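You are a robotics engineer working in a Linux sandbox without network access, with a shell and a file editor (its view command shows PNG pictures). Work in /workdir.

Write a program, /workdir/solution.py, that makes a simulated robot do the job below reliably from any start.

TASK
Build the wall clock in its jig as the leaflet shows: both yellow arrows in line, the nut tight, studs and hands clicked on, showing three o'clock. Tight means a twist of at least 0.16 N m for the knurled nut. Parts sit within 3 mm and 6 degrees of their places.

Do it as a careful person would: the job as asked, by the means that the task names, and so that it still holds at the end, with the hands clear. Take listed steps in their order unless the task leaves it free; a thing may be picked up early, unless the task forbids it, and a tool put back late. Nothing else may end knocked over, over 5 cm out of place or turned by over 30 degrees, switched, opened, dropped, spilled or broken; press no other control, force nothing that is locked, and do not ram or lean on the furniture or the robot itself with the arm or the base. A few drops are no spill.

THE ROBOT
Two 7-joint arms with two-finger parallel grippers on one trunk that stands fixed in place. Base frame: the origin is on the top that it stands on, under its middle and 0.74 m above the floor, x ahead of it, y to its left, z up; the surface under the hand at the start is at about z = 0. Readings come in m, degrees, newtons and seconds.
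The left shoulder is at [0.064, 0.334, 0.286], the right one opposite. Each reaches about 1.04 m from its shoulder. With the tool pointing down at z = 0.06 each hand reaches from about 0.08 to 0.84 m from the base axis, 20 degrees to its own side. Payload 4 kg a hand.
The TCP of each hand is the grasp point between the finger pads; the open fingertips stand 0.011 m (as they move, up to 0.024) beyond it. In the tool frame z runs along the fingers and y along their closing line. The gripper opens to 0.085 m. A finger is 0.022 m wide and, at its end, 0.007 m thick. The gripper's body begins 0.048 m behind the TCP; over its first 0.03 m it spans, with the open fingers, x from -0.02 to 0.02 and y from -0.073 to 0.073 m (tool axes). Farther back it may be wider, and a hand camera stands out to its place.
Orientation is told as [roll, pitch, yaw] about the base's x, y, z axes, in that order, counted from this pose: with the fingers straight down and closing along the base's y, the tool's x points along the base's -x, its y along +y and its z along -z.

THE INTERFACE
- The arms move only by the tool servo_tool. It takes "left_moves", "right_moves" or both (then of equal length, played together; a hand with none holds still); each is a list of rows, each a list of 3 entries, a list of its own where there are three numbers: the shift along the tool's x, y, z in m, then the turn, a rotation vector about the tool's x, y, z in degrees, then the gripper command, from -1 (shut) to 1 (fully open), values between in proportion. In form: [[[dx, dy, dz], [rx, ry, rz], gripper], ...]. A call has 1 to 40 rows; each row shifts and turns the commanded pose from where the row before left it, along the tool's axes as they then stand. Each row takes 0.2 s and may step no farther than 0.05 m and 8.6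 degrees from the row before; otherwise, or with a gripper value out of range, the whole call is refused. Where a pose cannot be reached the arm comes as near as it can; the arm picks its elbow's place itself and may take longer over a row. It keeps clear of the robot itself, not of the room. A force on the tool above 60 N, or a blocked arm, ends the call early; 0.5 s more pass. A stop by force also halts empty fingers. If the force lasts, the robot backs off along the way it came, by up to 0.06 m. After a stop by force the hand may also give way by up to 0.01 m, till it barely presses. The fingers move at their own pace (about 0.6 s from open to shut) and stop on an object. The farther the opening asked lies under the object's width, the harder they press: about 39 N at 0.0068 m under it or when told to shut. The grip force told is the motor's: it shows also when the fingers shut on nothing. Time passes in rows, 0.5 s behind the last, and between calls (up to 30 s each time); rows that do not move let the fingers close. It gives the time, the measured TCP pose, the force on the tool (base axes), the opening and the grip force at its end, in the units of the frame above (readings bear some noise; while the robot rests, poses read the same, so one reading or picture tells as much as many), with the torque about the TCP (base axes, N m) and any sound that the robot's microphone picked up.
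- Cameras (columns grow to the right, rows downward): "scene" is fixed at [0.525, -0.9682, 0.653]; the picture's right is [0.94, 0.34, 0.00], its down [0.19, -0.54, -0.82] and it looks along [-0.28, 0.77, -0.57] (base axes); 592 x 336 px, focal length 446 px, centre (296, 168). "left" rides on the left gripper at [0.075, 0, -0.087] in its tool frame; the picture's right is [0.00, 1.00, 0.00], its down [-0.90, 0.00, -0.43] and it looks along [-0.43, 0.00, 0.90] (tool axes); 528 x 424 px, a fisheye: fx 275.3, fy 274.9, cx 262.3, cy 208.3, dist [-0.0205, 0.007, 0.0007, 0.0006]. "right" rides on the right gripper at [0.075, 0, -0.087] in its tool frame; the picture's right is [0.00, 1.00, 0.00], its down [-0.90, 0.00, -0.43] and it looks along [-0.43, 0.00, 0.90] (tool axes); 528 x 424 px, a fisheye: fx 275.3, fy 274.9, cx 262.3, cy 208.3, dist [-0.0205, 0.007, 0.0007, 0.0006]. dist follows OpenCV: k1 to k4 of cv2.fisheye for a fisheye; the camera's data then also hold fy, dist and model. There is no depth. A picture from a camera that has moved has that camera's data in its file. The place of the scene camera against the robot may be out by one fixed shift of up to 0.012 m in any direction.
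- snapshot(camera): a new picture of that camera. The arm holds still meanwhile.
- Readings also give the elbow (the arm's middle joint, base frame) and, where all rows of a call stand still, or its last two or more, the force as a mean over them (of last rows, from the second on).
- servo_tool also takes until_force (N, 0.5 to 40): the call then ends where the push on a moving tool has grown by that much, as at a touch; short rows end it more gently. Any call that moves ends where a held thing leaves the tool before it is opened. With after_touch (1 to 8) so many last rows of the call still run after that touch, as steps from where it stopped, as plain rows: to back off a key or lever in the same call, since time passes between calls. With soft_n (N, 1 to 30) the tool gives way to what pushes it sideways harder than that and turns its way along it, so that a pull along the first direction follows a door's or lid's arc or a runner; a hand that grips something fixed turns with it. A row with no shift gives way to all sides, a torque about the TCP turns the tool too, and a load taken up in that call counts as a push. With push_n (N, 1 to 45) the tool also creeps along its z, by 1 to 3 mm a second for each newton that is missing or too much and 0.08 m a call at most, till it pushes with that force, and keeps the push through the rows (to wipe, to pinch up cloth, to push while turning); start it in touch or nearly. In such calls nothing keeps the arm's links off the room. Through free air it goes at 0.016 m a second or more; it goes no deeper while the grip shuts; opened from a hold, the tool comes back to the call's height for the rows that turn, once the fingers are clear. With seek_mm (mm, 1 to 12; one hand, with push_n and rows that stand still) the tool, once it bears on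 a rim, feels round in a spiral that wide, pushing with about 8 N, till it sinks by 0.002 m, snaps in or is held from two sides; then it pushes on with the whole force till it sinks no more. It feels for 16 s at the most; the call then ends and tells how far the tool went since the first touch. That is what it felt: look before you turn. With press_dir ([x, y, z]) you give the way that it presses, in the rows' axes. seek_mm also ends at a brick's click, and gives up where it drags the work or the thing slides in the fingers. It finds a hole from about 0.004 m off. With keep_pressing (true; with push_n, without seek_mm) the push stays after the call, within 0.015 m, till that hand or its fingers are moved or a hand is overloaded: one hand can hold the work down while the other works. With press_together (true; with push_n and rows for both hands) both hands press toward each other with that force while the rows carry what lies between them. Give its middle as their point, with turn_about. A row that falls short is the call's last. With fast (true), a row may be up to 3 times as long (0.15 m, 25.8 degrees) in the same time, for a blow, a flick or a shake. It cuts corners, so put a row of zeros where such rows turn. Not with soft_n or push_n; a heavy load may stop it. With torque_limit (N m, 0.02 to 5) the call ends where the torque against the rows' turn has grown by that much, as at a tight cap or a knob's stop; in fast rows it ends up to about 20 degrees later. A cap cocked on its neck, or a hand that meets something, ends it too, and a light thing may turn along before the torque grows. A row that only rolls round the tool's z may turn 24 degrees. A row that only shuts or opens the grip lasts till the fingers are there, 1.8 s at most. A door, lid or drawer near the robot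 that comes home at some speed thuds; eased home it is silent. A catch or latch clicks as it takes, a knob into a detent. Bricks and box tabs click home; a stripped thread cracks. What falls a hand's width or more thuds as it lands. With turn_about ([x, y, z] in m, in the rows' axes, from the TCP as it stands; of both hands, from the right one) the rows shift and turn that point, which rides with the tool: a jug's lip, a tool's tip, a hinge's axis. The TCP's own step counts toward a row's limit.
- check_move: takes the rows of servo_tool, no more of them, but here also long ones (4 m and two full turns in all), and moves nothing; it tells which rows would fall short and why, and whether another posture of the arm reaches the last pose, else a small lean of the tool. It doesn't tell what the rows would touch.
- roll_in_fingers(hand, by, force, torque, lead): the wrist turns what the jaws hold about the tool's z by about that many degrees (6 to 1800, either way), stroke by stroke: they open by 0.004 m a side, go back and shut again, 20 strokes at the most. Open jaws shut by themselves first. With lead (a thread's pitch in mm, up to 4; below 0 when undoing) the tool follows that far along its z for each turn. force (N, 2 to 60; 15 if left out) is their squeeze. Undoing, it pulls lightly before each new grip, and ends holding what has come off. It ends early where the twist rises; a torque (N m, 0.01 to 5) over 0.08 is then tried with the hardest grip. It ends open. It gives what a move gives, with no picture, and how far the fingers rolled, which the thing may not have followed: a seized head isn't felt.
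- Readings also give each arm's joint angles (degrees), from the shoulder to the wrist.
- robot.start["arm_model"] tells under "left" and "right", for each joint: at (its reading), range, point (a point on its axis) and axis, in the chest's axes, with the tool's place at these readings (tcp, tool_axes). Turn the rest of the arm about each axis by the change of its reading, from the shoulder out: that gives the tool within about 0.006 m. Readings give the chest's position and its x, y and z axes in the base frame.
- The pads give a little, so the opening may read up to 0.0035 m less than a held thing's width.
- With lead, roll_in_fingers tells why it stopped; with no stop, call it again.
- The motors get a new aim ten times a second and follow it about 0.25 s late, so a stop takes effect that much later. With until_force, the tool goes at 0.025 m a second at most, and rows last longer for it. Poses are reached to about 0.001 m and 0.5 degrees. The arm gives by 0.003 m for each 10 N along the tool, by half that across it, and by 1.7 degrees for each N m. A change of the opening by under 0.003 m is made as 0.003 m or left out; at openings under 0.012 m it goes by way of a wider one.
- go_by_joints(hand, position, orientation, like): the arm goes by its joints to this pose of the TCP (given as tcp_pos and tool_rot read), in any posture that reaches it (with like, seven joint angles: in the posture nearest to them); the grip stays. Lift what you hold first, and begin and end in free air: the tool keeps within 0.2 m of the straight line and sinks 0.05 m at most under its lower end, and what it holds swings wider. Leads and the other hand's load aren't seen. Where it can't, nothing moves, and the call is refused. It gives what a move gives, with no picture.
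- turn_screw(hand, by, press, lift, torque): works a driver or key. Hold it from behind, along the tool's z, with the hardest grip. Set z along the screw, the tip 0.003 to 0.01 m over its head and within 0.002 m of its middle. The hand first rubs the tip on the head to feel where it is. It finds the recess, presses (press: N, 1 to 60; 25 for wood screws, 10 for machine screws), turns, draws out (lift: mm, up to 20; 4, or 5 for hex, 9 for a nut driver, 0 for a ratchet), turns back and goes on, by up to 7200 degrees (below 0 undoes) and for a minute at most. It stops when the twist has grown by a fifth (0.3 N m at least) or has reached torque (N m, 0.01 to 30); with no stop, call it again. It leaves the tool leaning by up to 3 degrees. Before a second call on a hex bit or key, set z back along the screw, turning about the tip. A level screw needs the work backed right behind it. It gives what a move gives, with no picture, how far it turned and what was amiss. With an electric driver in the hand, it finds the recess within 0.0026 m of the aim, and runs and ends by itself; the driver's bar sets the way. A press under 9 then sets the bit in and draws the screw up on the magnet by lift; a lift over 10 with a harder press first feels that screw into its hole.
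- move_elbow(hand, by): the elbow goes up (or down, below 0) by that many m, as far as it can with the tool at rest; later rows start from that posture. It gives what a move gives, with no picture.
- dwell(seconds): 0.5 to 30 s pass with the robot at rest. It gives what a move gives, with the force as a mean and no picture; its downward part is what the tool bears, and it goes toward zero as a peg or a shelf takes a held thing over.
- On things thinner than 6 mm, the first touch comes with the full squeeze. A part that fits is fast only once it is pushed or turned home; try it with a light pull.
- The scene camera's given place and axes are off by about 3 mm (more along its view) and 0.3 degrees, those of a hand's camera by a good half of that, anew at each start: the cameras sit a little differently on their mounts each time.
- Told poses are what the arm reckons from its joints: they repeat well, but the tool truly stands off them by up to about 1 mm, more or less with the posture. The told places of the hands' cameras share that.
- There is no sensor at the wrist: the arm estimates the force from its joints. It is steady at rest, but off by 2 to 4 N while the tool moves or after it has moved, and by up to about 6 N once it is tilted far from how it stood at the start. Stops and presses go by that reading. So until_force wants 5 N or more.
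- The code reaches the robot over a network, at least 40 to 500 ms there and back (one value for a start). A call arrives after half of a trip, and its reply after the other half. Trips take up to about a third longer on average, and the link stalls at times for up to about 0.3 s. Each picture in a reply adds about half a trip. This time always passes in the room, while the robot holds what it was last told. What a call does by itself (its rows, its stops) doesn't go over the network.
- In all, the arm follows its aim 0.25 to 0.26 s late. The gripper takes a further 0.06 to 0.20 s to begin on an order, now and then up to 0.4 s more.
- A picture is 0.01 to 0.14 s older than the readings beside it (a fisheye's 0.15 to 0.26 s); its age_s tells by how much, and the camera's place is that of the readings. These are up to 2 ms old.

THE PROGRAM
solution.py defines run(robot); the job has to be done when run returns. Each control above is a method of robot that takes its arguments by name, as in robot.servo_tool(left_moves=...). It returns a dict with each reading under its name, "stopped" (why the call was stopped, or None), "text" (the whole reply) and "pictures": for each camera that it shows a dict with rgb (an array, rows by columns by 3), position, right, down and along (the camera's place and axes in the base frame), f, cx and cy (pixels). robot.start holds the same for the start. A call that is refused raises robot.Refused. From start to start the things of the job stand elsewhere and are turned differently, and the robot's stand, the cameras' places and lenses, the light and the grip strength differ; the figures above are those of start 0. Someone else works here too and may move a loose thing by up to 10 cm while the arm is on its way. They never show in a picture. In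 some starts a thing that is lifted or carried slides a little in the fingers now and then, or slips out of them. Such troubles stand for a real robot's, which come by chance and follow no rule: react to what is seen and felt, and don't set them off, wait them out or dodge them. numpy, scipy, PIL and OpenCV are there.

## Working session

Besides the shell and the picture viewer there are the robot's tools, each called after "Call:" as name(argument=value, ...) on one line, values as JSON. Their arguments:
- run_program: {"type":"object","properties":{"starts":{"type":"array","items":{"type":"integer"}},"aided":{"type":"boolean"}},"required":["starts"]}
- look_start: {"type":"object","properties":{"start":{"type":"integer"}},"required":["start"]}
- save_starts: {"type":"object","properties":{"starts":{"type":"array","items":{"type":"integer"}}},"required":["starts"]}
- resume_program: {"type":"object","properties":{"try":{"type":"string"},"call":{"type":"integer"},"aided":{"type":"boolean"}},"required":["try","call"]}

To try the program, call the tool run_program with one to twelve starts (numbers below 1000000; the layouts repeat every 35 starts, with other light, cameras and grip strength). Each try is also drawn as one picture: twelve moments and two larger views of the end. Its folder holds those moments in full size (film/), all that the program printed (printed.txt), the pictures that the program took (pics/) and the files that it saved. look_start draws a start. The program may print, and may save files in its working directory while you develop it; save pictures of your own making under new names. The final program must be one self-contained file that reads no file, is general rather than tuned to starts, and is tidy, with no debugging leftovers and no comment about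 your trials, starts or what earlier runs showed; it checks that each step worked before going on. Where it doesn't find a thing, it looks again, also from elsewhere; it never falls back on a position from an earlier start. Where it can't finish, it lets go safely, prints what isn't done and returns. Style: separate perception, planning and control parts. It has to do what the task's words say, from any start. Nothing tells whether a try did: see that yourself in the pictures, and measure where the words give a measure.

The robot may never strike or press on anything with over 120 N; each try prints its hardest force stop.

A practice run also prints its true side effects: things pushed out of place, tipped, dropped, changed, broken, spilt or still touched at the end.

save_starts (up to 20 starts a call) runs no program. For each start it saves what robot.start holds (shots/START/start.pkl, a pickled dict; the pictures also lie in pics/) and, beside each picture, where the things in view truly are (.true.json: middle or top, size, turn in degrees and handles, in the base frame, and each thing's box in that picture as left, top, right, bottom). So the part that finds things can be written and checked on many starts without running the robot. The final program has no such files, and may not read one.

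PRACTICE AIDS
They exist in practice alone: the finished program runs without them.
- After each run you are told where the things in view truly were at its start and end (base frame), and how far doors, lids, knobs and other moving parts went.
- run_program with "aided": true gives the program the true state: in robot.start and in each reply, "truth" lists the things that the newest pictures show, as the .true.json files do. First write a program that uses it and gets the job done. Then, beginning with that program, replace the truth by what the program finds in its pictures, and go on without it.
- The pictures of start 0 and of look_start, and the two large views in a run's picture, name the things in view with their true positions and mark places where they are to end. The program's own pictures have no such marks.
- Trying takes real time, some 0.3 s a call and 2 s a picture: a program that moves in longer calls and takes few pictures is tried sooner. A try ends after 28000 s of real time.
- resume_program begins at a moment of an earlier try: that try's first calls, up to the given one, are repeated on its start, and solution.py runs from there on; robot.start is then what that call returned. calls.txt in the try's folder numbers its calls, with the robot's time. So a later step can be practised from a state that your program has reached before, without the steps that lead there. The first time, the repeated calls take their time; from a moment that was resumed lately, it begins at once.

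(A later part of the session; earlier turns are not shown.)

```bash
cd /workdir; wc -l src/*; cat tools/ed.py; cat tools/build.py
```

```text
   270 src/10_geometry.py
   190 src/20_models.py
   173 src/30_camera.py
   234 src/40_finding.py
   233 src/50_scene.py
   304 src/60_kinematics.py
   395 src/65_grasps.py
   164 src/70_control.py
   135 src/80_crew.py
   145 src/82_search.py
   320 src/85_handling.py
    98 src/90_job.py
  2661 total
def sub(f,a,b):
    f='/workdir/'+f if '/' in f else __import__('glob').glob(f'/workdir/src/{f}*')[0]
    s=open(f).read(); assert s.count(a)==1,(f,a[:80],s.count(a)); open(f,'w').write(s.replace(a,b))
def between(f,a,b,new):
    """replaces from the start of a up to (not including) b"""
    f='/workdir/'+f if '/' in f else __import__('glob').glob(f'/workdir/src/{f}*')[0]
    s=open(f).read(); assert s.count(a)==1,(f,a[:80],s.count(a)); i=s.index(a); j=len(s) if b is None else s.index(b,i+1); open(f,'w').write(s[:i]+new+s[j:])
"""build.py [exp files...]: concatenates src (and experiment files) into solution.py"""
import sys, glob
files=sorted(glob.glob('/workdir/src/[0-9]*.py'))
out=''.join(open(f).read() for f in files)
for f in sys.argv[1:]: out+='\n\n'+open(f).read()
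open('/workdir/solution.py','w').write(out)
compile(out,'solution.py','exec'); print(len(out.splitlines()),'lines')
```

```bash
cd /workdir; cat src/90_job.py
```

```text
# ======================================================================================
# The job
# ======================================================================================

class Job:
    """The leaflet's steps, each one tried until it has been seen or felt to work."""

    MOST_MOVES = 16

    def __init__(self, robot):
        self.scene = Scene()
        self.crew = Crew(Rig(robot), self.scene)
        self.finder, self.handler = Finder(self.crew), Handler(self.crew)
        self.planner = self.handler.planner
        self.todo = leaflet_steps(self.scene)

    def _persist(self, move, *arguments):
        """Repeats a move until it tells that its step is done, getting clear after each setback."""
        moves, troubled = 0, False
        while moves < self.MOST_MOVES:
            try:
                if troubled:
                    self.handler.recover()
                    troubled = False
                if move(*arguments):
                    return
                moves += 1
            except Setback as setback:
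                print(f"Setback: {setback}.")
                moves, troubled = moves + setback.weight, True
        raise Setback("too many tries")

    def _set_aside(self, parts):
        """Moves one of some parts to a free spot, if possible one that gets nearer to upright by that."""
        errands = [(part, rest) for part in parts for rest in ways_to_rest(self.scene, part)]
        transfer = self.planner.transfer(sorted(errands, key=lambda errand: errand[1].tilt is None))
        if transfer is not None:
            self.handler.carry_out(transfer)
        return transfer is not None

    def _clear_jig(self):
        """Takes one stray part from where the disc would cover it; tells whether none is left."""
        self.finder.refresh()
        return not self._set_aside([part for part in self.scene.loose if part.kind not in (MOVEMENT_KIND, DISC_KIND)
                                    and apart(part.middle, self.scene.jig.p) < JIG_SHADOW])

    def _install(self, seat):
        """Makes one move toward filling a seat; tells whether it is filled."""
        parts = self.finder.parts(seat.kind)
        if seat.kind is DISC_KIND:
            DiscCarrier(self.crew).carry(parts[0], seat)
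            return True
        for part in filter(seat.bears, parts):
            self.handler.finish(seat, part)
            return True
        errands = [(part, seat) for part in parts]
        transfer = seat.kind is NUT_KIND and self.planner.transfer(errands, [self.crew.right])
        transfer = transfer or self.planner.transfer(errands)
        if transfer is not None:
            self.handler.carry_out(transfer)
            return True
        neighbours = [part for part in self.scene.loose
                      if part.kind is not DISC_KIND and 0 < apart(part.middle, parts[0].middle) < 0.07]
        if not self._set_aside(parts) and not self._set_aside(neighbours):
            parts[0].measured = False
            raise Setback(f"no hand gets at the {seat.kind.name}")
        return False

    def prepare(self):
        self.finder.find_jig()
        self._persist(self.finder.take_inventory)
        self._persist(self._clear_jig)

    def build(self):
        while self.todo:
            self._persist(self._install, self.todo[0])
            self.todo.pop(0)

    def withdraw(self):
        """Sets down what the hands hold and takes them clear of the work."""
        for step in (self.handler.recover, *(functools.partial(self.crew.park, arm) for arm in self.crew.arms())):
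            try:
                step()
            except Setback as setback:
                print(f"Setback: {setback}.")


def run(robot):
    job = Job(robot)
    try:
        job.prepare()
        job.build()
    except Setback as setback:
        print(f"Giving up: {setback}.")
    job.withdraw()
    print("Not done: " + ", ".join(seat.name for seat in job.todo) if job.todo else "The clock is built.")
```

```bash
cd /workdir; cat src/85_handling.py src/82_search.py
```

```text
# ======================================================================================
# Control: handling parts
# ======================================================================================

def heard_snap(reply):
    return "snap" in reply["text"] or "click" in reply["text"]


class Handler:
    """Takes a part with one hand, and sets it down or puts it into the clock."""

    PUSH = 20.0
    PECKS = [(0.0, 0.0), (1.0, 0.0), (-1.0, 0.0), (0.0, 1.0), (0.0, -1.0), (2.0, 0.0), (-2.0, 0.0)]
    PRESS_OPENINGS = {RUBBER_KIND: 0.014, STEEL_KIND: 0.014, HOUR_KIND: 0.007, MINUTE_KIND: 0.007}
    NUT_TWIST, NUT_PITCH = 0.25, 1.0

    def __init__(self, crew):
        self.crew, self.scene, self.rig = crew, crew.scene, crew.rig
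        self.planner = GraspPlanner(crew)

    def carry_out(self, transfer):
        """Takes a part and brings it to its goal. A grasp that fails isn't liked again."""
        self.planner.failed.append(transfer.part.pose @ transfer.grasp.tool)
        self._pick(transfer)
        (self._put_in if isinstance(transfer.goal, Seat) else self._set_down)(transfer.arm, transfer.goal)
        self.planner.failed.pop()

    def _pick(self, transfer):
        arm, part, grasp = transfer.arm, transfer.part, transfer.grasp
        arm.set_grip(grasp.opening)
        self.crew.go(arm, transfer.posture, [part.pose @ grasp.tool, (part.pose @ grasp.tool).raised(LIFT)])
        if not self.scene.confirm(part, self.crew.look(arm)):
            raise Setback(f"the {part.kind.name} isn't where it was")
        tool = part.pose @ grasp.tool
        part.measured = False
        pads = part.pose.apply(grasp.pad_corners())
        flat = part.kind in WASHER_KINDS and (pads[:, 2] - self.scene.ground(pads)).min() < 1.5 * MM
        arm.glide(backed(tool, 0.012), step=0.02)
        arm.feel(tool.raised(-3.5 * MM if flat else 0.0), 8.0)
        if (tool.p - arm.pose.p) @ tool.axis > (3.5 if flat else 2.5) * MM:
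            arm.glide(backed(tool, STAND_OFF))
            raise Setback(f"something is in the way at the {part.kind.name}")
        arm.set_grip(grasp.grip.clench)
        if not arm.holds(grasp.grip.width):
            self._let_go(arm, grasp)
            raise Setback(f"the fingers missed the {part.kind.name}")
        arm.load = Load(part.kind, grasp, arm.pose.inverse() @ part.pose)
        self.scene.loose.remove(part)
        arm.glide(arm.aim.raised(LIFT))

    def _let_go(self, arm, grasp):
        """Opens the fingers and draws the hand back."""
        arm.set_grip(grasp.opening)
        arm.load = None
        arm.glide(backed(arm.aim, 0.02), backed(arm.aim, 0.02).raised(0.025))

    def _bring(self, arm, goal):
        """Takes the load to above its goal; gives the tool's pose at the goal."""
        def useful(tool):
            return goal.tilt == TOPPLING or self.planner.can_go_on(Part(arm.load.kind, tool @ arm.load.pose))

        query = self.crew.planner(arm), goal, arm.load.grasp, arm.joints
        preferred = self.planner.landings(*query, useful) if isinstance(goal, Rest) else []
        for _, posture, tool in itertools.islice(itertools.chain(preferred, self.planner.landings(*query)), 8):
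            try:
                self.crew.go(arm, posture, [tool])
            except NoWay:
                continue
            if not arm.is_laden:
                raise Setback(f"the {arm.load.kind.name} slipped out of the fingers")
            return tool
        raise Setback(f"the {arm.load.kind.name} can't be put down as it is held")

    def _set_down(self, arm, rest):
        tool, load = self._bring(arm, rest), arm.load
        arm.glide(tool.raised(0.009))
        arm.feel(tool.raised(-0.004), 5.0, MM)
        self.scene.loose.append(Part(load.kind, arm.pose @ load.pose, measured=False))
        self._let_go(arm, load.grasp)

    def _take_aim(self, arm, seat):
        """The tool's pose that puts the load on its seat, by a picture of both."""
        load, view = arm.load, self.crew.look(arm)
        fit = measure_load(view, load)
        if fit.score > 0.8 * load.kind.least_score:
            load.place(fit.pose)
        held = arm.pose @ load.pose
        if self.scene.built and not self.scene.refit_clock(view, [(load.kind.shape, held)]):
            raise Setback("the clock doesn't show in its jig")
        if not (arm.holds(load.grasp.grip.width) and seat.suits(load.grasp)):
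            raise Setback(f"the {load.kind.name} has slid in the fingers")
        target = Pose(seat.pose.p, shortest_turn(held.axis, Z) @ held.R) if load.kind.spins else seat.pose
        return target @ load.pose.inverse()

    def _put_in(self, arm, seat):
        """Puts the load on its seat and notes it as built in."""
        self._bring(arm, seat)
        drive = self._click_in if seat.clicks else self._lower
        for _ in range(3):
            tool = self._take_aim(arm, seat)
            arm.glide(tool.raised(seat.hover), tool.raised(seat.clearance))
            outcome = drive(arm, seat, tool)
            if outcome is not None:
                break
            arm.glide(tool.raised(seat.hover))
        else:
            raise Setback(f"the {seat.name} doesn't go onto its seat")
        grasp, arm.load = arm.load.grasp, None
        part = Part(seat.kind, arm.pose @ grasp.tool.inverse(), measured=False)
        self.scene.loose.append(part)
        if seat.kind is NUT_KIND and outcome:
            self._tighten(arm, seat, part)
        else:
            self._let_go(arm, grasp)
            self._check(arm, seat, part, outcome)

    def _lower(self, arm, seat, tool):
        """Lowers the load, trying beside a spot that blocks it. Tells whether it went on smoothly; None if not at all."""
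        goal = tool.raised(seat.drop(arm.load.grasp) if seat.kind in WASHER_KINDS else -4 * MM)
        for peck in self.PECKS:
            aside = arm.pose.R @ np.r_[peck, 0.0] * [MM, MM, 0.0]
            if any(peck):
                arm.glide(arm.aim.raised(0.002), tool.shifted(aside).raised(arm.aim.p[2] + 0.002 - tool.p[2]))
            arm.feel(goal.shifted(aside), step=(1 if seat.kind is NUT_KIND else 2) * MM)
            held = arm.holds(arm.load.grasp.grip.width)
            if not held or arm.pose.p[2] - tool.p[2] < seat.catch:
                return held
        return None

    def _click_in(self, arm, seat, tool):
        """Pushes the load home. Tells whether it clicked; None if it didn't find its way in."""
        clicked = False
        if seat.kind in HAND_KINDS:
            arm.feel(tool.raised(-0.008), self.PUSH, 2 * MM)
            clicked = heard_snap(self.rig.readings)
        for _ in range(2):
            if clicked or arm.pose.p[2] - tool.p[2] < 1.5 * MM:
                break
            arm.seek(self.PUSH, 4 if seat.kind in STUD_KINDS else 3)
            clicked = heard_snap(self.rig.readings)
        return clicked if clicked or arm.pose.p[2] - tool.p[2] < seat.catch else None

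    def _build_in(self, part, pose):
        self.scene.loose.remove(part)
        self.scene.built.append(Part(part.kind, pose))

    def _check(self, arm, seat, part, felt_right):
        """Notes a part as built in if touch and sight bear that out; presses it home if it stands proud."""
        if seat.clicks and felt_right:
            return self._build_in(part, seat.pose)
        view = self.crew.look(arm)
        if self.scene.built:
            self.scene.refit_clock(view, [part.body])
        fit = self.scene.find_on_seat(seat.kind, seat.pose, view)
        if fit.score < (0.7 if felt_right else 1.0) * seat.kind.least_score:
            raise Setback(f"the {seat.name} doesn't show on its seat")
        if seat.kind is MOVEMENT_KIND:
            self._build_in(part, Pose.level([*fit.pose.p[:2], seat.pose.p[2]], fit.pose.yaw))
        elif seat.kind in WASHER_KINDS and fit.pose.p[2] < seat.pose.p[2] + 2.5 * MM:
            self._build_in(part, seat.pose)
        else:
            part.pose = fit.pose
            self.finish(seat, part)

    def _hover_over(self, place, opening, arms=None):
        """Takes a hand to above a place on the clock, fingers down; gives the arm."""
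        def moves(arm):
            for side in (0, 45, -45, 90, -90, 135, -135, 180):
                tool = Pose(place + Z * fingertip(opening), tool_down(arm.pose.yaw + side))
                yield [tool.raised(0.04), tool.raised(0.015)]

        arm, posture, move = self.crew.easiest(moves, arms, clearance=0.0)
        arm.set_grip(opening)
        self.crew.go(arm, posture, move[1:])
        self.scene.refit_clock(self.crew.look(arm))
        return arm

    def finish(self, seat, part):
        """Brings home a part that already stands on its seat."""
        part.measured = False
        if seat.kind is NUT_KIND:
            arm = self._hover_over(part.pose.p, 0.035, [self.crew.right])
            self._straddle_nut(arm)
            return self._tighten(arm, seat, part)
        opening, top = self.PRESS_OPENINGS.get(seat.kind, 0.0), seat.kind.shape.high[2]
        arm = self._hover_over(part.pose.p + Z * top, opening)
        home = Pose(seat.pose.p + Z * (top + fingertip(opening)), tool_down(arm.pose.yaw))
        arm.glide(home.raised(0.03), home.raised(max(0.0, part.pose.p[2] - seat.pose.p[2]) + 0.008))
        arm.feel(home.raised(-0.009), self.PUSH if seat.clicks else 10.0, 1.5 * MM)
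        proud = arm.pose.p[2] - home.p[2]
        arm.glide(home.raised(0.04))
        if abs(proud) > 2.5 * MM:
            raise Setback(f"the {seat.name} doesn't go home under the fingertips")
        self._build_in(part, seat.pose)

    def _straddle_nut(self, arm):
        """Sets the open fingers on either side of the nut, just above the disc."""
        tip = self.scene.base.pose.p + Z * (DISC_THICKNESS + 1.8) * MM
        tool = Pose(tip + Z * fingertip(GRIPS[NUT_KIND][0].width), tool_down(arm.pose.yaw))
        arm.glide(tool.raised(max(0.0, arm.pose.p[2] - tool.p[2])), tool)

    def _tighten(self, arm, seat, part):
        """Runs the nut down its thread until the twist rises."""
        for _ in range(10):
            tight = arm.roll(360, self.NUT_TWIST, self.NUT_PITCH)
            self.scene.refit_clock(self.crew.look(arm), [part.body])
            if tight:
                break
            self._straddle_nut(arm)
        arm.glide(arm.pose.raised(0.04))
        fit = self.scene.find_on_seat(NUT_KIND, seat.pose, self.crew.look(arm))
        if not tight or fit.score < NUT_KIND.least_score or fit.pose.p[2] > seat.pose.p[2] + 2.5 * MM:
            raise Setback("the nut isn't down and tight")
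        self._build_in(part, seat.pose)

    def recover(self):
        """Gets the hands clear after a setback, and sets down what they still hold."""
        for arm in self.crew.arms():
            if arm.pose.p[2] < 0.15:
                arm.move([arm.aim.raised(0.03)], 0.02)
            if arm.load is None:
                continue
            part = Part(arm.load.kind, arm.pose @ arm.load.pose, measured=False)
            if not arm.is_laden:
                arm.set_grip(0.0)
            if arm.is_laden:
                rests = (rest for rest in ways_to_rest(self.scene, part) if rest.lean(arm.load.grasp.tool.R) is not None)
                self._set_down(arm, next(rests, Rest(self.scene, part, None)))
            else:
                part.pose = part.pose.raised(self.scene.ground(part.pose.p[None])[0] + 0.005 - part.pose.p[2])
                self.scene.loose.append(part)
                arm.load = None


class DiscCarrier:
    """Carries the disc between both hands, for it is wider than the fingers open."""

    def __init__(self, crew):
        self.crew, self.scene, self.rig = crew, crew.scene, crew.rig
        self.straddle = None

    def _play(self, paths, **options):
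        """Moves both tools along their paths of poses, in step."""
        moves = {f"{arm.hand}_moves": [arm.rows(a, b, 1)[0] for a, b in zip(path, path[1:])]
                 for arm, path in zip(self.straddle.arms, paths)}
        stopped = self.rig.call("servo_tool", **moves, **options)["stopped"]
        for arm, path in zip(self.straddle.arms, paths):
            arm.note_aim(arm.aim @ path[0].inverse() @ path[-1])
        return stopped

    def _reach(self, disc, gap, rows, **options):
        """Sets the hands at a gap from the rim."""
        return self._play([[arm.aim.toward(tool, share) for share in np.linspace(0, 1, rows + 1)]
                           for arm, tool in zip(self.straddle.arms, self.straddle.tools(disc, gap))], **options)

    def _shift(self, start, goal, step, **options):
        """Moves the held disc from one pose to another; gives where it should now be."""
        leader = self.straddle.arms[0]
        distance, angle = start.gap(goal)
        way = [start.toward(goal, share) for share in np.linspace(0, 1, min(39, int(max(distance / step, angle / 3))) + 2)]
        holds = [start.inverse() @ arm.pose for arm in self.straddle.arms]
        if self._play([[pose @ hold for pose in way] for hold in holds], **options) and not options:
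            raise Setback("the disc met something on its way")
        return leader.pose @ holds[0].inverse()

    def _see(self, guess):
        """The disc's pose in the leader's picture, near a guess."""
        view = self.crew.look(self.straddle.arms[0])
        fit = fit_outline(DISC, guess, [view], (3, 3, 3), (2, 2, 2), reaches=(8, 6, 4, 3, 2, 1.5, 1.5))
        if fit.score < DISC_KIND.least_score or fit.pose.tilt > 6:
            raise Setback("the disc isn't where it should be")
        return fit.pose

    def _approach(self, disc):
        paths = zip(self.straddle.tools(disc.pose, Straddle.BESIDE), self.straddle.tools(disc.pose, Straddle.TIGHT))
        for arm, posture, onward in zip(self.straddle.arms, self.straddle.postures, paths):
            arm.set_grip(Straddle.OPENING)
            self.crew.go(arm, posture, onward, alone=arm is self.straddle.arms[0])
        disc.pose = self._see(disc.pose)

    def _let_go(self):
        """Parts the hands, raises them and parks one."""
        arms = self.straddle.arms
        outward = unit((arms[0].pose.p - arms[1].pose.p) * [1.0, 1.0, 0.0])
        for out, up, rows in ((0.013, 0.0, 6), (0.0, 0.06, 3), (0.02, 0.0, 1)):
            self._play([[arm.pose.shifted((sense * out * outward + up * Z) * share) for share in np.linspace(0, 1, rows + 1)]
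                        for arm, sense in zip(arms, (1, -1))])

    def carry(self, disc, seat):
        """Takes the disc over the shaft and down onto the jig's pegs; notes it as built in if it sits right."""
        self.straddle, goal = plan_straddle(self.crew, disc, seat.pose)
        if self.straddle is None:
            raise Setback("the two hands can't get at the disc")
        leader = self.straddle.arms[0]
        self.scene.refit_clock(self.crew.look_at(goal.p + Z * 0.012, Finder.FROM_NEAR, arms=[leader])[0], [disc.body])
        goal = Pose(seat.pose.p, goal.R)
        disc.measured = False
        try:
            self._approach(disc)
            self._reach(disc.pose.raised(0.022), Straddle.BESIDE, 3)
            if self._reach(disc.pose, Straddle.BESIDE, 8, until_force=8.0):
                raise Setback("something is in the way beside the disc")
            self._reach(disc.pose, Straddle.TIGHT, 10)
            disc.pose = self._see(disc.pose)
            high = goal.raised(Straddle.CARRY - goal.p[2])
            for stop, step in ((disc.pose.raised(high.p[2] - disc.pose.p[2]), 0.008), (high, 0.012),
                               (goal.raised(0.022), 0.006)):
                disc.pose = self._shift(disc.pose, stop, step)
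                disc.pose = self._see(disc.pose)
            disc.pose = self._shift(disc.pose, goal.raised(-0.004), 0.002, until_force=6.0)
        finally:
            if apart(leader.pose.p, self.straddle.arms[1].pose.p) < 2 * (Straddle.TOUCH + 0.015):
                self._let_go()
        disc.pose = self._see(disc.pose)
        if abs(disc.pose.p[2] - seat.pose.p[2]) > 2 * MM or disc.pose.gap(seat.pose)[1] > 3.0:
            raise Setback("the disc doesn't sit right yet")
        self.scene.loose.remove(disc)
        self.scene.built.append(Part(DISC_KIND, Pose.level([*disc.pose.p[:2], DISC_LEVEL * MM], disc.pose.yaw)))


# ======================================================================================
# Control: looking about
# ======================================================================================

class Finder:
    """Takes the cameras to wherever the scene isn't known well enough."""

    OVERVIEWS = [(0.25, 0.0, 0.4), (0.3, 0.2, 0.4), (0.3, -0.2, 0.4), (0.4, 0.0, 0.42)]
    FROM_HIGH, FROM_NEAR = (0.34, 0.30, 0.38), (0.18, 0.21, 0.25)
    BENCH_RADIUS = 0.56

    def __init__(self, crew):
        self.crew, self.scene = crew, crew.scene
        self.unseen_fixtures = [(RACK, 0.012, 0.75), (TRAY, 0.008, 0.55)]
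        self.spin = 0.0

    def find_jig(self):
        """Finds the jig and the leaflet from high up, and calibrates both cameras on the jig."""
        crew, scene = self.crew, self.scene
        for arm in crew.arms():
            if arm.pose.p[2] < 0.34:
                arm.glide(arm.pose.raised(0.36 - arm.pose.p[2]))
        for place in self.OVERVIEWS:
            try:
                arm, posture, _ = crew.easiest(lambda _: [[Pose(place, tool_down(side))] for side in (180, 150, 210)])
                crew.go(arm, posture)
            except Setback:
                continue
            view = crew.look(arm)
            jig = find_fixture(view, JIG, POCKET_FLOOR * MM, TRUNK)
            leaflet = find_leaflet(view, jig.pose)
            if jig.score > 0.45 and leaflet.score > 0.6:
                scene.furnish(jig.pose, leaflet.pose)
                first, second = (crew.calibrate(arm) for arm in crew.arms())
                scene.furnish(first.toward(second, 0.5), leaflet.pose)
                return
        raise Setback("the jig and the leaflet aren't in sight")

    def take_inventory(self):
        """Finds the other fixtures and as many of the parts as show; the rest is searched for when its turn comes."""
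        survey = Survey(self.scene, self.scene.jig.p, self.BENCH_RADIUS)
        while (self.unseen_fixtures or self.scene.missing(DISC_KIND)) and self._widen(survey):
            self._note_fixtures(survey.views[-1])
            self._note_disc(survey.views[-1])
        for kind in SMALL_KINDS:
            self._comb(kind, survey)
        return True

    def _widen(self, survey):
        """Adds a picture to a survey; tells whether there was anything left to see."""
        while (aim := survey.next_aim()) is not None:
            try:
                survey.views += self.crew.look_at(aim, self.FROM_HIGH, spin=self.spin)
                return True
            except Setback:
                continue
        return False

    def _note_fixtures(self, view):
        for entry in list(self.unseen_fixtures):
            shape, level, least_score = entry
            fit = find_fixture(view, shape, level, self.scene.room[1:] + self.scene.supports())
            if fit.score > least_score:
                self.scene.fixtures.append((shape, fit.pose))
                self.unseen_fixtures.remove(entry)

    def _note_disc(self, view):
        if self.scene.missing(DISC_KIND):
            fit = find_disc(view, self.scene.room[1:])
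            if fit.score > DISC_KIND.least_score:
                self._inspect_disc(fit.pose)

    def _inspect_disc(self, rough):
        scene = self.scene
        scene.loose = [part for part in scene.loose if part.kind is not DISC_KIND]
        fit = measure_disc(self._close_pictures(rough.p + Z * DISC_THICKNESS * MM, 0.07), rough, scene.room[1:])
        if fit.score > DISC_KIND.least_score:
            scene.loose.append(Part(DISC_KIND, fit.pose))
            raised = fit.pose.p[2] > 0.03 and apart(fit.pose.p, scene.jig.p) > JIG_SHADOW
            if raised and all(shape is not PEDESTAL for shape, _ in scene.fixtures):
                scene.fixtures.append((PEDESTAL, Pose(fit.pose.p * [1.0, 1.0, 0.0])))

    def _close_pictures(self, place, farther=0.0):
        distances = np.add(self.FROM_NEAR, farther)
        try:
            return self.crew.look_at(place, distances, 0.12, spin=self.spin)
        except Setback:
            return self.crew.look_at(place, distances, 0.06, spin=self.spin)

    def inspect(self, place):
        """Brings what is known round a place up to date."""
        self.scene.take_stock(self._close_pictures(place), place, 0.05)

    def _comb(self, kind, survey, spared=0):
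        """Inspects a survey's likely spots until no more than so many parts of a kind are missing."""
        misses = 0
        while self.scene.missing(kind) > spared and misses < 6:
            score, place = survey.best_sighting(kind)
            if score < 0.45 and self._widen(survey):
                continue
            if score < 0.25:
                return
            before = self.scene.missing(kind)
            survey.checked.append(place)
            try:
                self.inspect(place)
            except Setback:
                pass
            misses += self.scene.missing(kind) >= before

    def _search(self, kind, place, spared):
        """Looks for a part round a place, then on the whole bench, then once more from other sides."""
        bench = self.scene.jig.p, self.BENCH_RADIUS
        for self.spin, area in ((0.0, (place, 0.2)), (0.0, bench), (120.0, bench)):
            survey = Survey(self.scene, *area)
            if kind is DISC_KIND:
                while self.scene.missing(kind) and self._widen(survey):
                    self._note_disc(survey.views[-1])
            else:
                self._comb(kind, survey, spared)
        self.spin = 0.0

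    def refresh(self):
        """Measures the parts that may have moved, and searches for those that have gone."""
        for part in [part for part in self.scene.loose if not part.measured]:
            if part not in self.scene.loose:
                continue
            before = self.scene.missing(part.kind)
            if part.kind is DISC_KIND:
                self._inspect_disc(part.pose)
            else:
                self.inspect(part.middle)
                self.scene.loose = [other for other in self.scene.loose if other is not part]
            self._search(part.kind, part.middle, before)

    def parts(self, kind):
        """The loose parts of a kind, freshly measured where need be; there is at least one."""
        self.refresh()
        if not self.scene.lying(kind):
            self._search(kind, self.scene.jig.p, self.scene.wanted(kind) - 1)
        if not self.scene.lying(kind):
            raise NotFound(f"no {kind.name} is in sight")
        return self.scene.lying(kind)
```

```bash
cd /workdir; cat src/70_control.py src/80_crew.py
```

```text
# ======================================================================================
# Control
# ======================================================================================

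class Setback(Exception):
    """A step didn't work out and may be tried again; weight is how many tries that counts for."""

    weight = 1


class NotFound(Setback):
    """A part wasn't seen in a search of the whole bench."""

    weight = 6


class NoWay(Setback):
    """No free route was found; nothing has moved."""


class Rig:
    """The link to the robot, with its newest readings."""

    def __init__(self, robot):
        self.robot, self.readings = robot, dict(robot.start)

    def call(self, control, **arguments):
        try:
            reply = getattr(self.robot, control)(**arguments)
        except self.robot.Refused as refusal:
            raise Setback(f"{control} was refused: {refusal}") from None
        self.readings.update(reply)
        return reply


class Arm:
    """One arm with its gripper and camera. Its aim is the commanded pose, to which rows are added."""

    MAX_ROWS = 40
    TOUCH = 6.0

    def __init__(self, rig, hand):
        self.rig, self.hand = rig, hand
        self.chain = Chain(rig.readings, hand)
        self.grip = FULL_OPENING
        self.load = None
        picture = View(rig.readings["pictures"][hand])
        self.mount = self.pose.inverse() @ picture.camera
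        self.aim = self.pose

    def _reading(self, name):
        return np.array(self.rig.readings[f"{self.hand}_{name}"], float)

    @property
    def pose(self):
        angles = Rotation.from_euler("xyz", self._reading("tool_rot"), degrees=True)
        return Pose(self._reading("tcp_pos"), angles.as_matrix() @ DOWN)

    @property
    def joints(self):
        return self._reading("joint angles")

    @property
    def opening(self):
        return float(self._reading("width"))

    @property
    def is_laden(self):
        return self._reading("gripper_force") > 3.0 and self.opening > 1 * MM

    def holds(self, width):
        """Whether the fingers press on something of about this width."""
        return self.is_laden and abs(self.opening - width) < 4 * MM

    def look(self):
        """A picture, taken once the arm has come to rest."""
        self.rig.call("dwell", seconds=0.5)
        picture = self.rig.call("snapshot", camera=self.hand)["pictures"][self.hand]
        return View(picture, self.pose @ self.mount, self.pose, self.opening)

    def still(self, count=1):
        return [[[0.0] * 3, [0.0] * 3, float(np.clip(2 * self.grip / FULL_OPENING - 1, -1, 1))]] * count

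    def rows(self, start, goal, count):
        """Rows for a straight move in so many equal steps."""
        swing = turn_vector(start.R.T @ goal.R) / count
        return [[(start.toward(goal, i / count).R.T @ (goal.p - start.p) / count).tolist(), swing.tolist(),
                 self.still()[0][2]] for i in range(count)]

    def note_aim(self, aim=None):
        """Notes the commanded pose after a move, drawn toward the measured one; that stands in if it's unknown."""
        known = aim is not None and aim.gap(self.pose)[0] < 2.5 * MM and aim.gap(self.pose)[1] < 1.5
        self.aim = aim.toward(self.pose, 0.25) if known else self.pose

    def play(self, rows, **options):
        """Sends rows; tells why the arm was stopped, if it was."""
        for first in range(0, len(rows), self.MAX_ROWS):
            moves = {f"{self.hand}_moves": rows[first:first + self.MAX_ROWS]}
            stopped = self.rig.call("servo_tool", **moves, **options)["stopped"]
            if stopped:
                return stopped
        return None

    def move(self, goals, step, **options):
        """Moves straight through poses; tells why the arm was stopped, if it was."""
        rows, start, here = [], self.aim, self.aim
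        for goal in goals:
            distance, angle = here.gap(goal)
            if distance > 0.05 * MM or angle > 0.05:
                rows += self.still(1 if rows else 0) + self.rows(here, goal, int(max(distance / step, angle / 8.0)) + 1)
                start, here = here, goal
        stopped = self.play(rows, **options)
        way = here.p - start.p
        self.note_aim(start.toward(here, (self.pose.p - start.p) @ way / (way @ way + 1e-12)) if stopped else here)
        return stopped

    def glide(self, *goals, step=0.035):
        """Moves straight through free air."""
        stopped = self.move(goals, step)
        if stopped or self.pose.gap(goals[-1])[0] > 5 * MM:
            raise Setback(f"the {self.hand} arm didn't get through: {stopped or 'out of reach'}")

    def feel(self, goal, force=TOUCH, step=0.003):
        """Moves slowly toward a goal; tells whether the tool met something on the way."""
        return self.move([goal], step, until_force=force) is not None

    def seek(self, force, radius):
        """Pushes down and feels round for a hole."""
        self.play(self.still(2), push_n=force, seek_mm=radius, press_dir=(self.pose.R.T @ -Z).tolist())
        self.note_aim()

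    def roll(self, angle, torque, lead):
        """Turns what is between the fingers; tells whether the twist rose to the torque."""
        reply = self.rig.call("roll_in_fingers", hand=self.hand, by=angle, force=15, torque=torque, lead=lead)
        self.grip = self.opening
        self.note_aim()
        return "twist" in (reply["stopped"] or "")

    def swing(self, joints):
        """Goes to a posture by the joints."""
        goal = self.chain.forward(joints)[0]
        angles = Rotation.from_matrix(goal.R @ DOWN).as_euler("xyz", degrees=True)
        stopped = self.rig.call("go_by_joints", hand=self.hand, position=goal.p.tolist(),
                                orientation=angles.tolist(), like=joints.tolist())["stopped"]
        self.note_aim(goal)
        if stopped:
            raise Setback(f"the {self.hand} arm didn't get through: {stopped}")

    def follow(self, legs):
        """Goes along a route of poses and postures."""
        for straight, group in itertools.groupby(legs, lambda leg: isinstance(leg, Pose)):
            if not straight:
                for joints in group:
                    self.swing(joints)
                continue
            goals = list(group)
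            if any(self.pose.gap(goal)[0] > 2.5 * MM or self.pose.gap(goal)[1] > 1.5 for goal in goals):
                self.glide(*goals)

    def set_grip(self, opening):
        self.grip = opening
        self.play(self.still())


# ======================================================================================
# Control: two arms in one scene
# ======================================================================================

class Crew:
    """Both arms: one works while the other is parked."""

    def __init__(self, rig, scene):
        self.rig, self.scene = rig, scene
        self.left, self.right = Arm(rig, "left"), Arm(rig, "right")
        self.active = min((self.left, self.right), key=lambda arm: abs(arm.pose.p[1]))
        self.parked = set()

    def other(self, arm):
        return self.left if arm is self.right else self.right

    def arms(self):
        return [self.active, self.other(self.active)]

    def mover(self, arm, other_joints=None, but=None):
        """An arm among all obstacles, the other arm included."""
        other = self.other(arm)
        other_joints = other.joints if other_joints is None else other_joints
        probes = hand_probes(arm.opening, 0.3)
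        if arm.load is not None:
            probes = np.vstack([probes, arm.load.pose.apply(arm.load.kind.shape.vertices())])
        return Mover(arm.chain, self.scene.bodies(but) + other.chain.bodies(other_joints), probes)

    def parking(self, arm):
        """A posture high up that takes an arm out of the other's way."""
        if arm in self.parked or self.scene.jig is None:
            return arm.joints
        mover = Mover(arm.chain, self.scene.room, hand_probes(FULL_OPENING, 10))
        postures = [arm.chain.tucked(base, arm.joints[6]) for base in (0, 20, 40)]
        return next(filter(mover.fits, postures), postures[-1])

    def planner(self, arm, **options):
        """An arm as it can move once the other is parked."""
        return self.mover(arm, self.parking(self.other(arm)), **options)

    def _travel(self, arm, posture, onward=(), exact=False):
        legs = self.mover(arm).route(arm.joints, posture, onward, exact)
        if legs is None:
            raise NoWay(f"there is no free way for the {arm.hand} arm")
        self.parked.discard(arm)
        arm.follow(legs)

    def park(self, arm):
        if arm not in self.parked and self.scene.jig is not None:
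            self._travel(arm, self.parking(arm), exact=True)
            self.parked.add(arm)

    def go(self, arm, posture, onward=(), alone=True):
        """Takes an arm to a posture's pose, ready to go on through further poses."""
        if alone:
            self.park(self.other(arm))
        self.active = arm
        self._travel(arm, posture, onward)

    def toll(self, arm):
        """What it costs to change over to an arm."""
        return 0.0 if arm is self.active else 0.6

    def effort(self, arm, posture):
        return arm.chain.effort(arm.joints, posture) + self.toll(arm)

    def easiest(self, moves, arms=None, clearance=0.008, enough=5):
        """Of the first moves (lists of poses) that an arm can make: the easiest, as arm, posture and move."""
        options = []
        for arm in arms or self.arms():
            mover = self.planner(arm)
            free = (move for move in moves(arm) if all(mover.hand_fits(pose, clearance) for pose in move))
            posed = ((mover.posture_for(move[0], move[1:]), move) for move in free)
            possible = ((self.effort(arm, posture), arm, posture, move) for posture, move in posed
                        if posture is not None)
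            options += itertools.islice(possible, enough)
            if options and min(option[0] for option in options) < 0.9:
                break
        if not options:
            raise Setback("no arm gets there")
        return min(options, key=lambda option: option[0])[1:]

    def look_at(self, target, distances, baseline=0.0, arms=None, spin=0.0):
        """One picture of a place, or two from points a baseline apart."""
        screens = self.scene.screens()

        def in_sight(tool):
            eye = tool.apply(MOUNT.p)
            return not any(shape.hides(pose.local(eye), pose.local([target + Z * 0.004]))[0]
                           for shape, pose in screens if shape.distance(pose.local(target + Z * 0.004)) > 0)

        def moves(arm):
            for lean, distance, swing in itertools.product((0, 20, -15, 35), distances, (0, 45, -45, 90, -90, 135,
                                                                                         -135, 180)):
                tool = viewpoint(target, distance, tool_down(arm.pose.yaw + spin + swing, lean))
                stops = [tool.shifted(side * tool.R[:, 1] * baseline / 2) for side in ((-1, 1) if baseline else (0,))]
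                if all(map(in_sight, stops)):
                    yield sorted(stops, key=lambda stop: np.linalg.norm(stop.p - arm.pose.p))

        arm, posture, stops = self.easiest(moves, arms)
        self.go(arm, posture, stops[1:])
        views = [self.look(arm)]
        for stop in stops[1:]:
            arm.glide(stop)
            views.append(self.look(arm))
        return views

    def look(self, arm):
        """A picture from where an arm stands, in which both arms count as screens."""
        view = arm.look()
        view.screens += [link for each in self.arms() for link in each.chain.bodies(each.joints, 50)[:2]]
        return view

    def calibrate(self, arm):
        """Finds where the camera truly sits on the hand by turning it over the jig."""
        over = Pose(self.scene.jig.p + Z * 0.135, tool_down(heading(self.scene.jig.p - arm.chain.shoulder)))
        mover = self.planner(arm)
        spins = np.array([110.0, 0.0, -110.0]) * (1 if arm.joints[6] > 0 else -1)
        for posture in arm.chain.postures(over):
            postures = [np.r_[posture[:6], spin] for spin in spins]
            if all(map(mover.fits, postures)):
                break
        else:
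            raise Setback(f"the {arm.hand} hand doesn't fit over the jig")
        self.park(self.other(arm))
        self.active = arm
        self._travel(arm, postures[0], exact=True)
        views = [arm.look()]
        for posture in postures[1:]:
            arm.swing(posture)
            views.append(arm.look())
        arm.mount, jig = fit_mount(views, JIG, self.scene.jig)
        return jig
```

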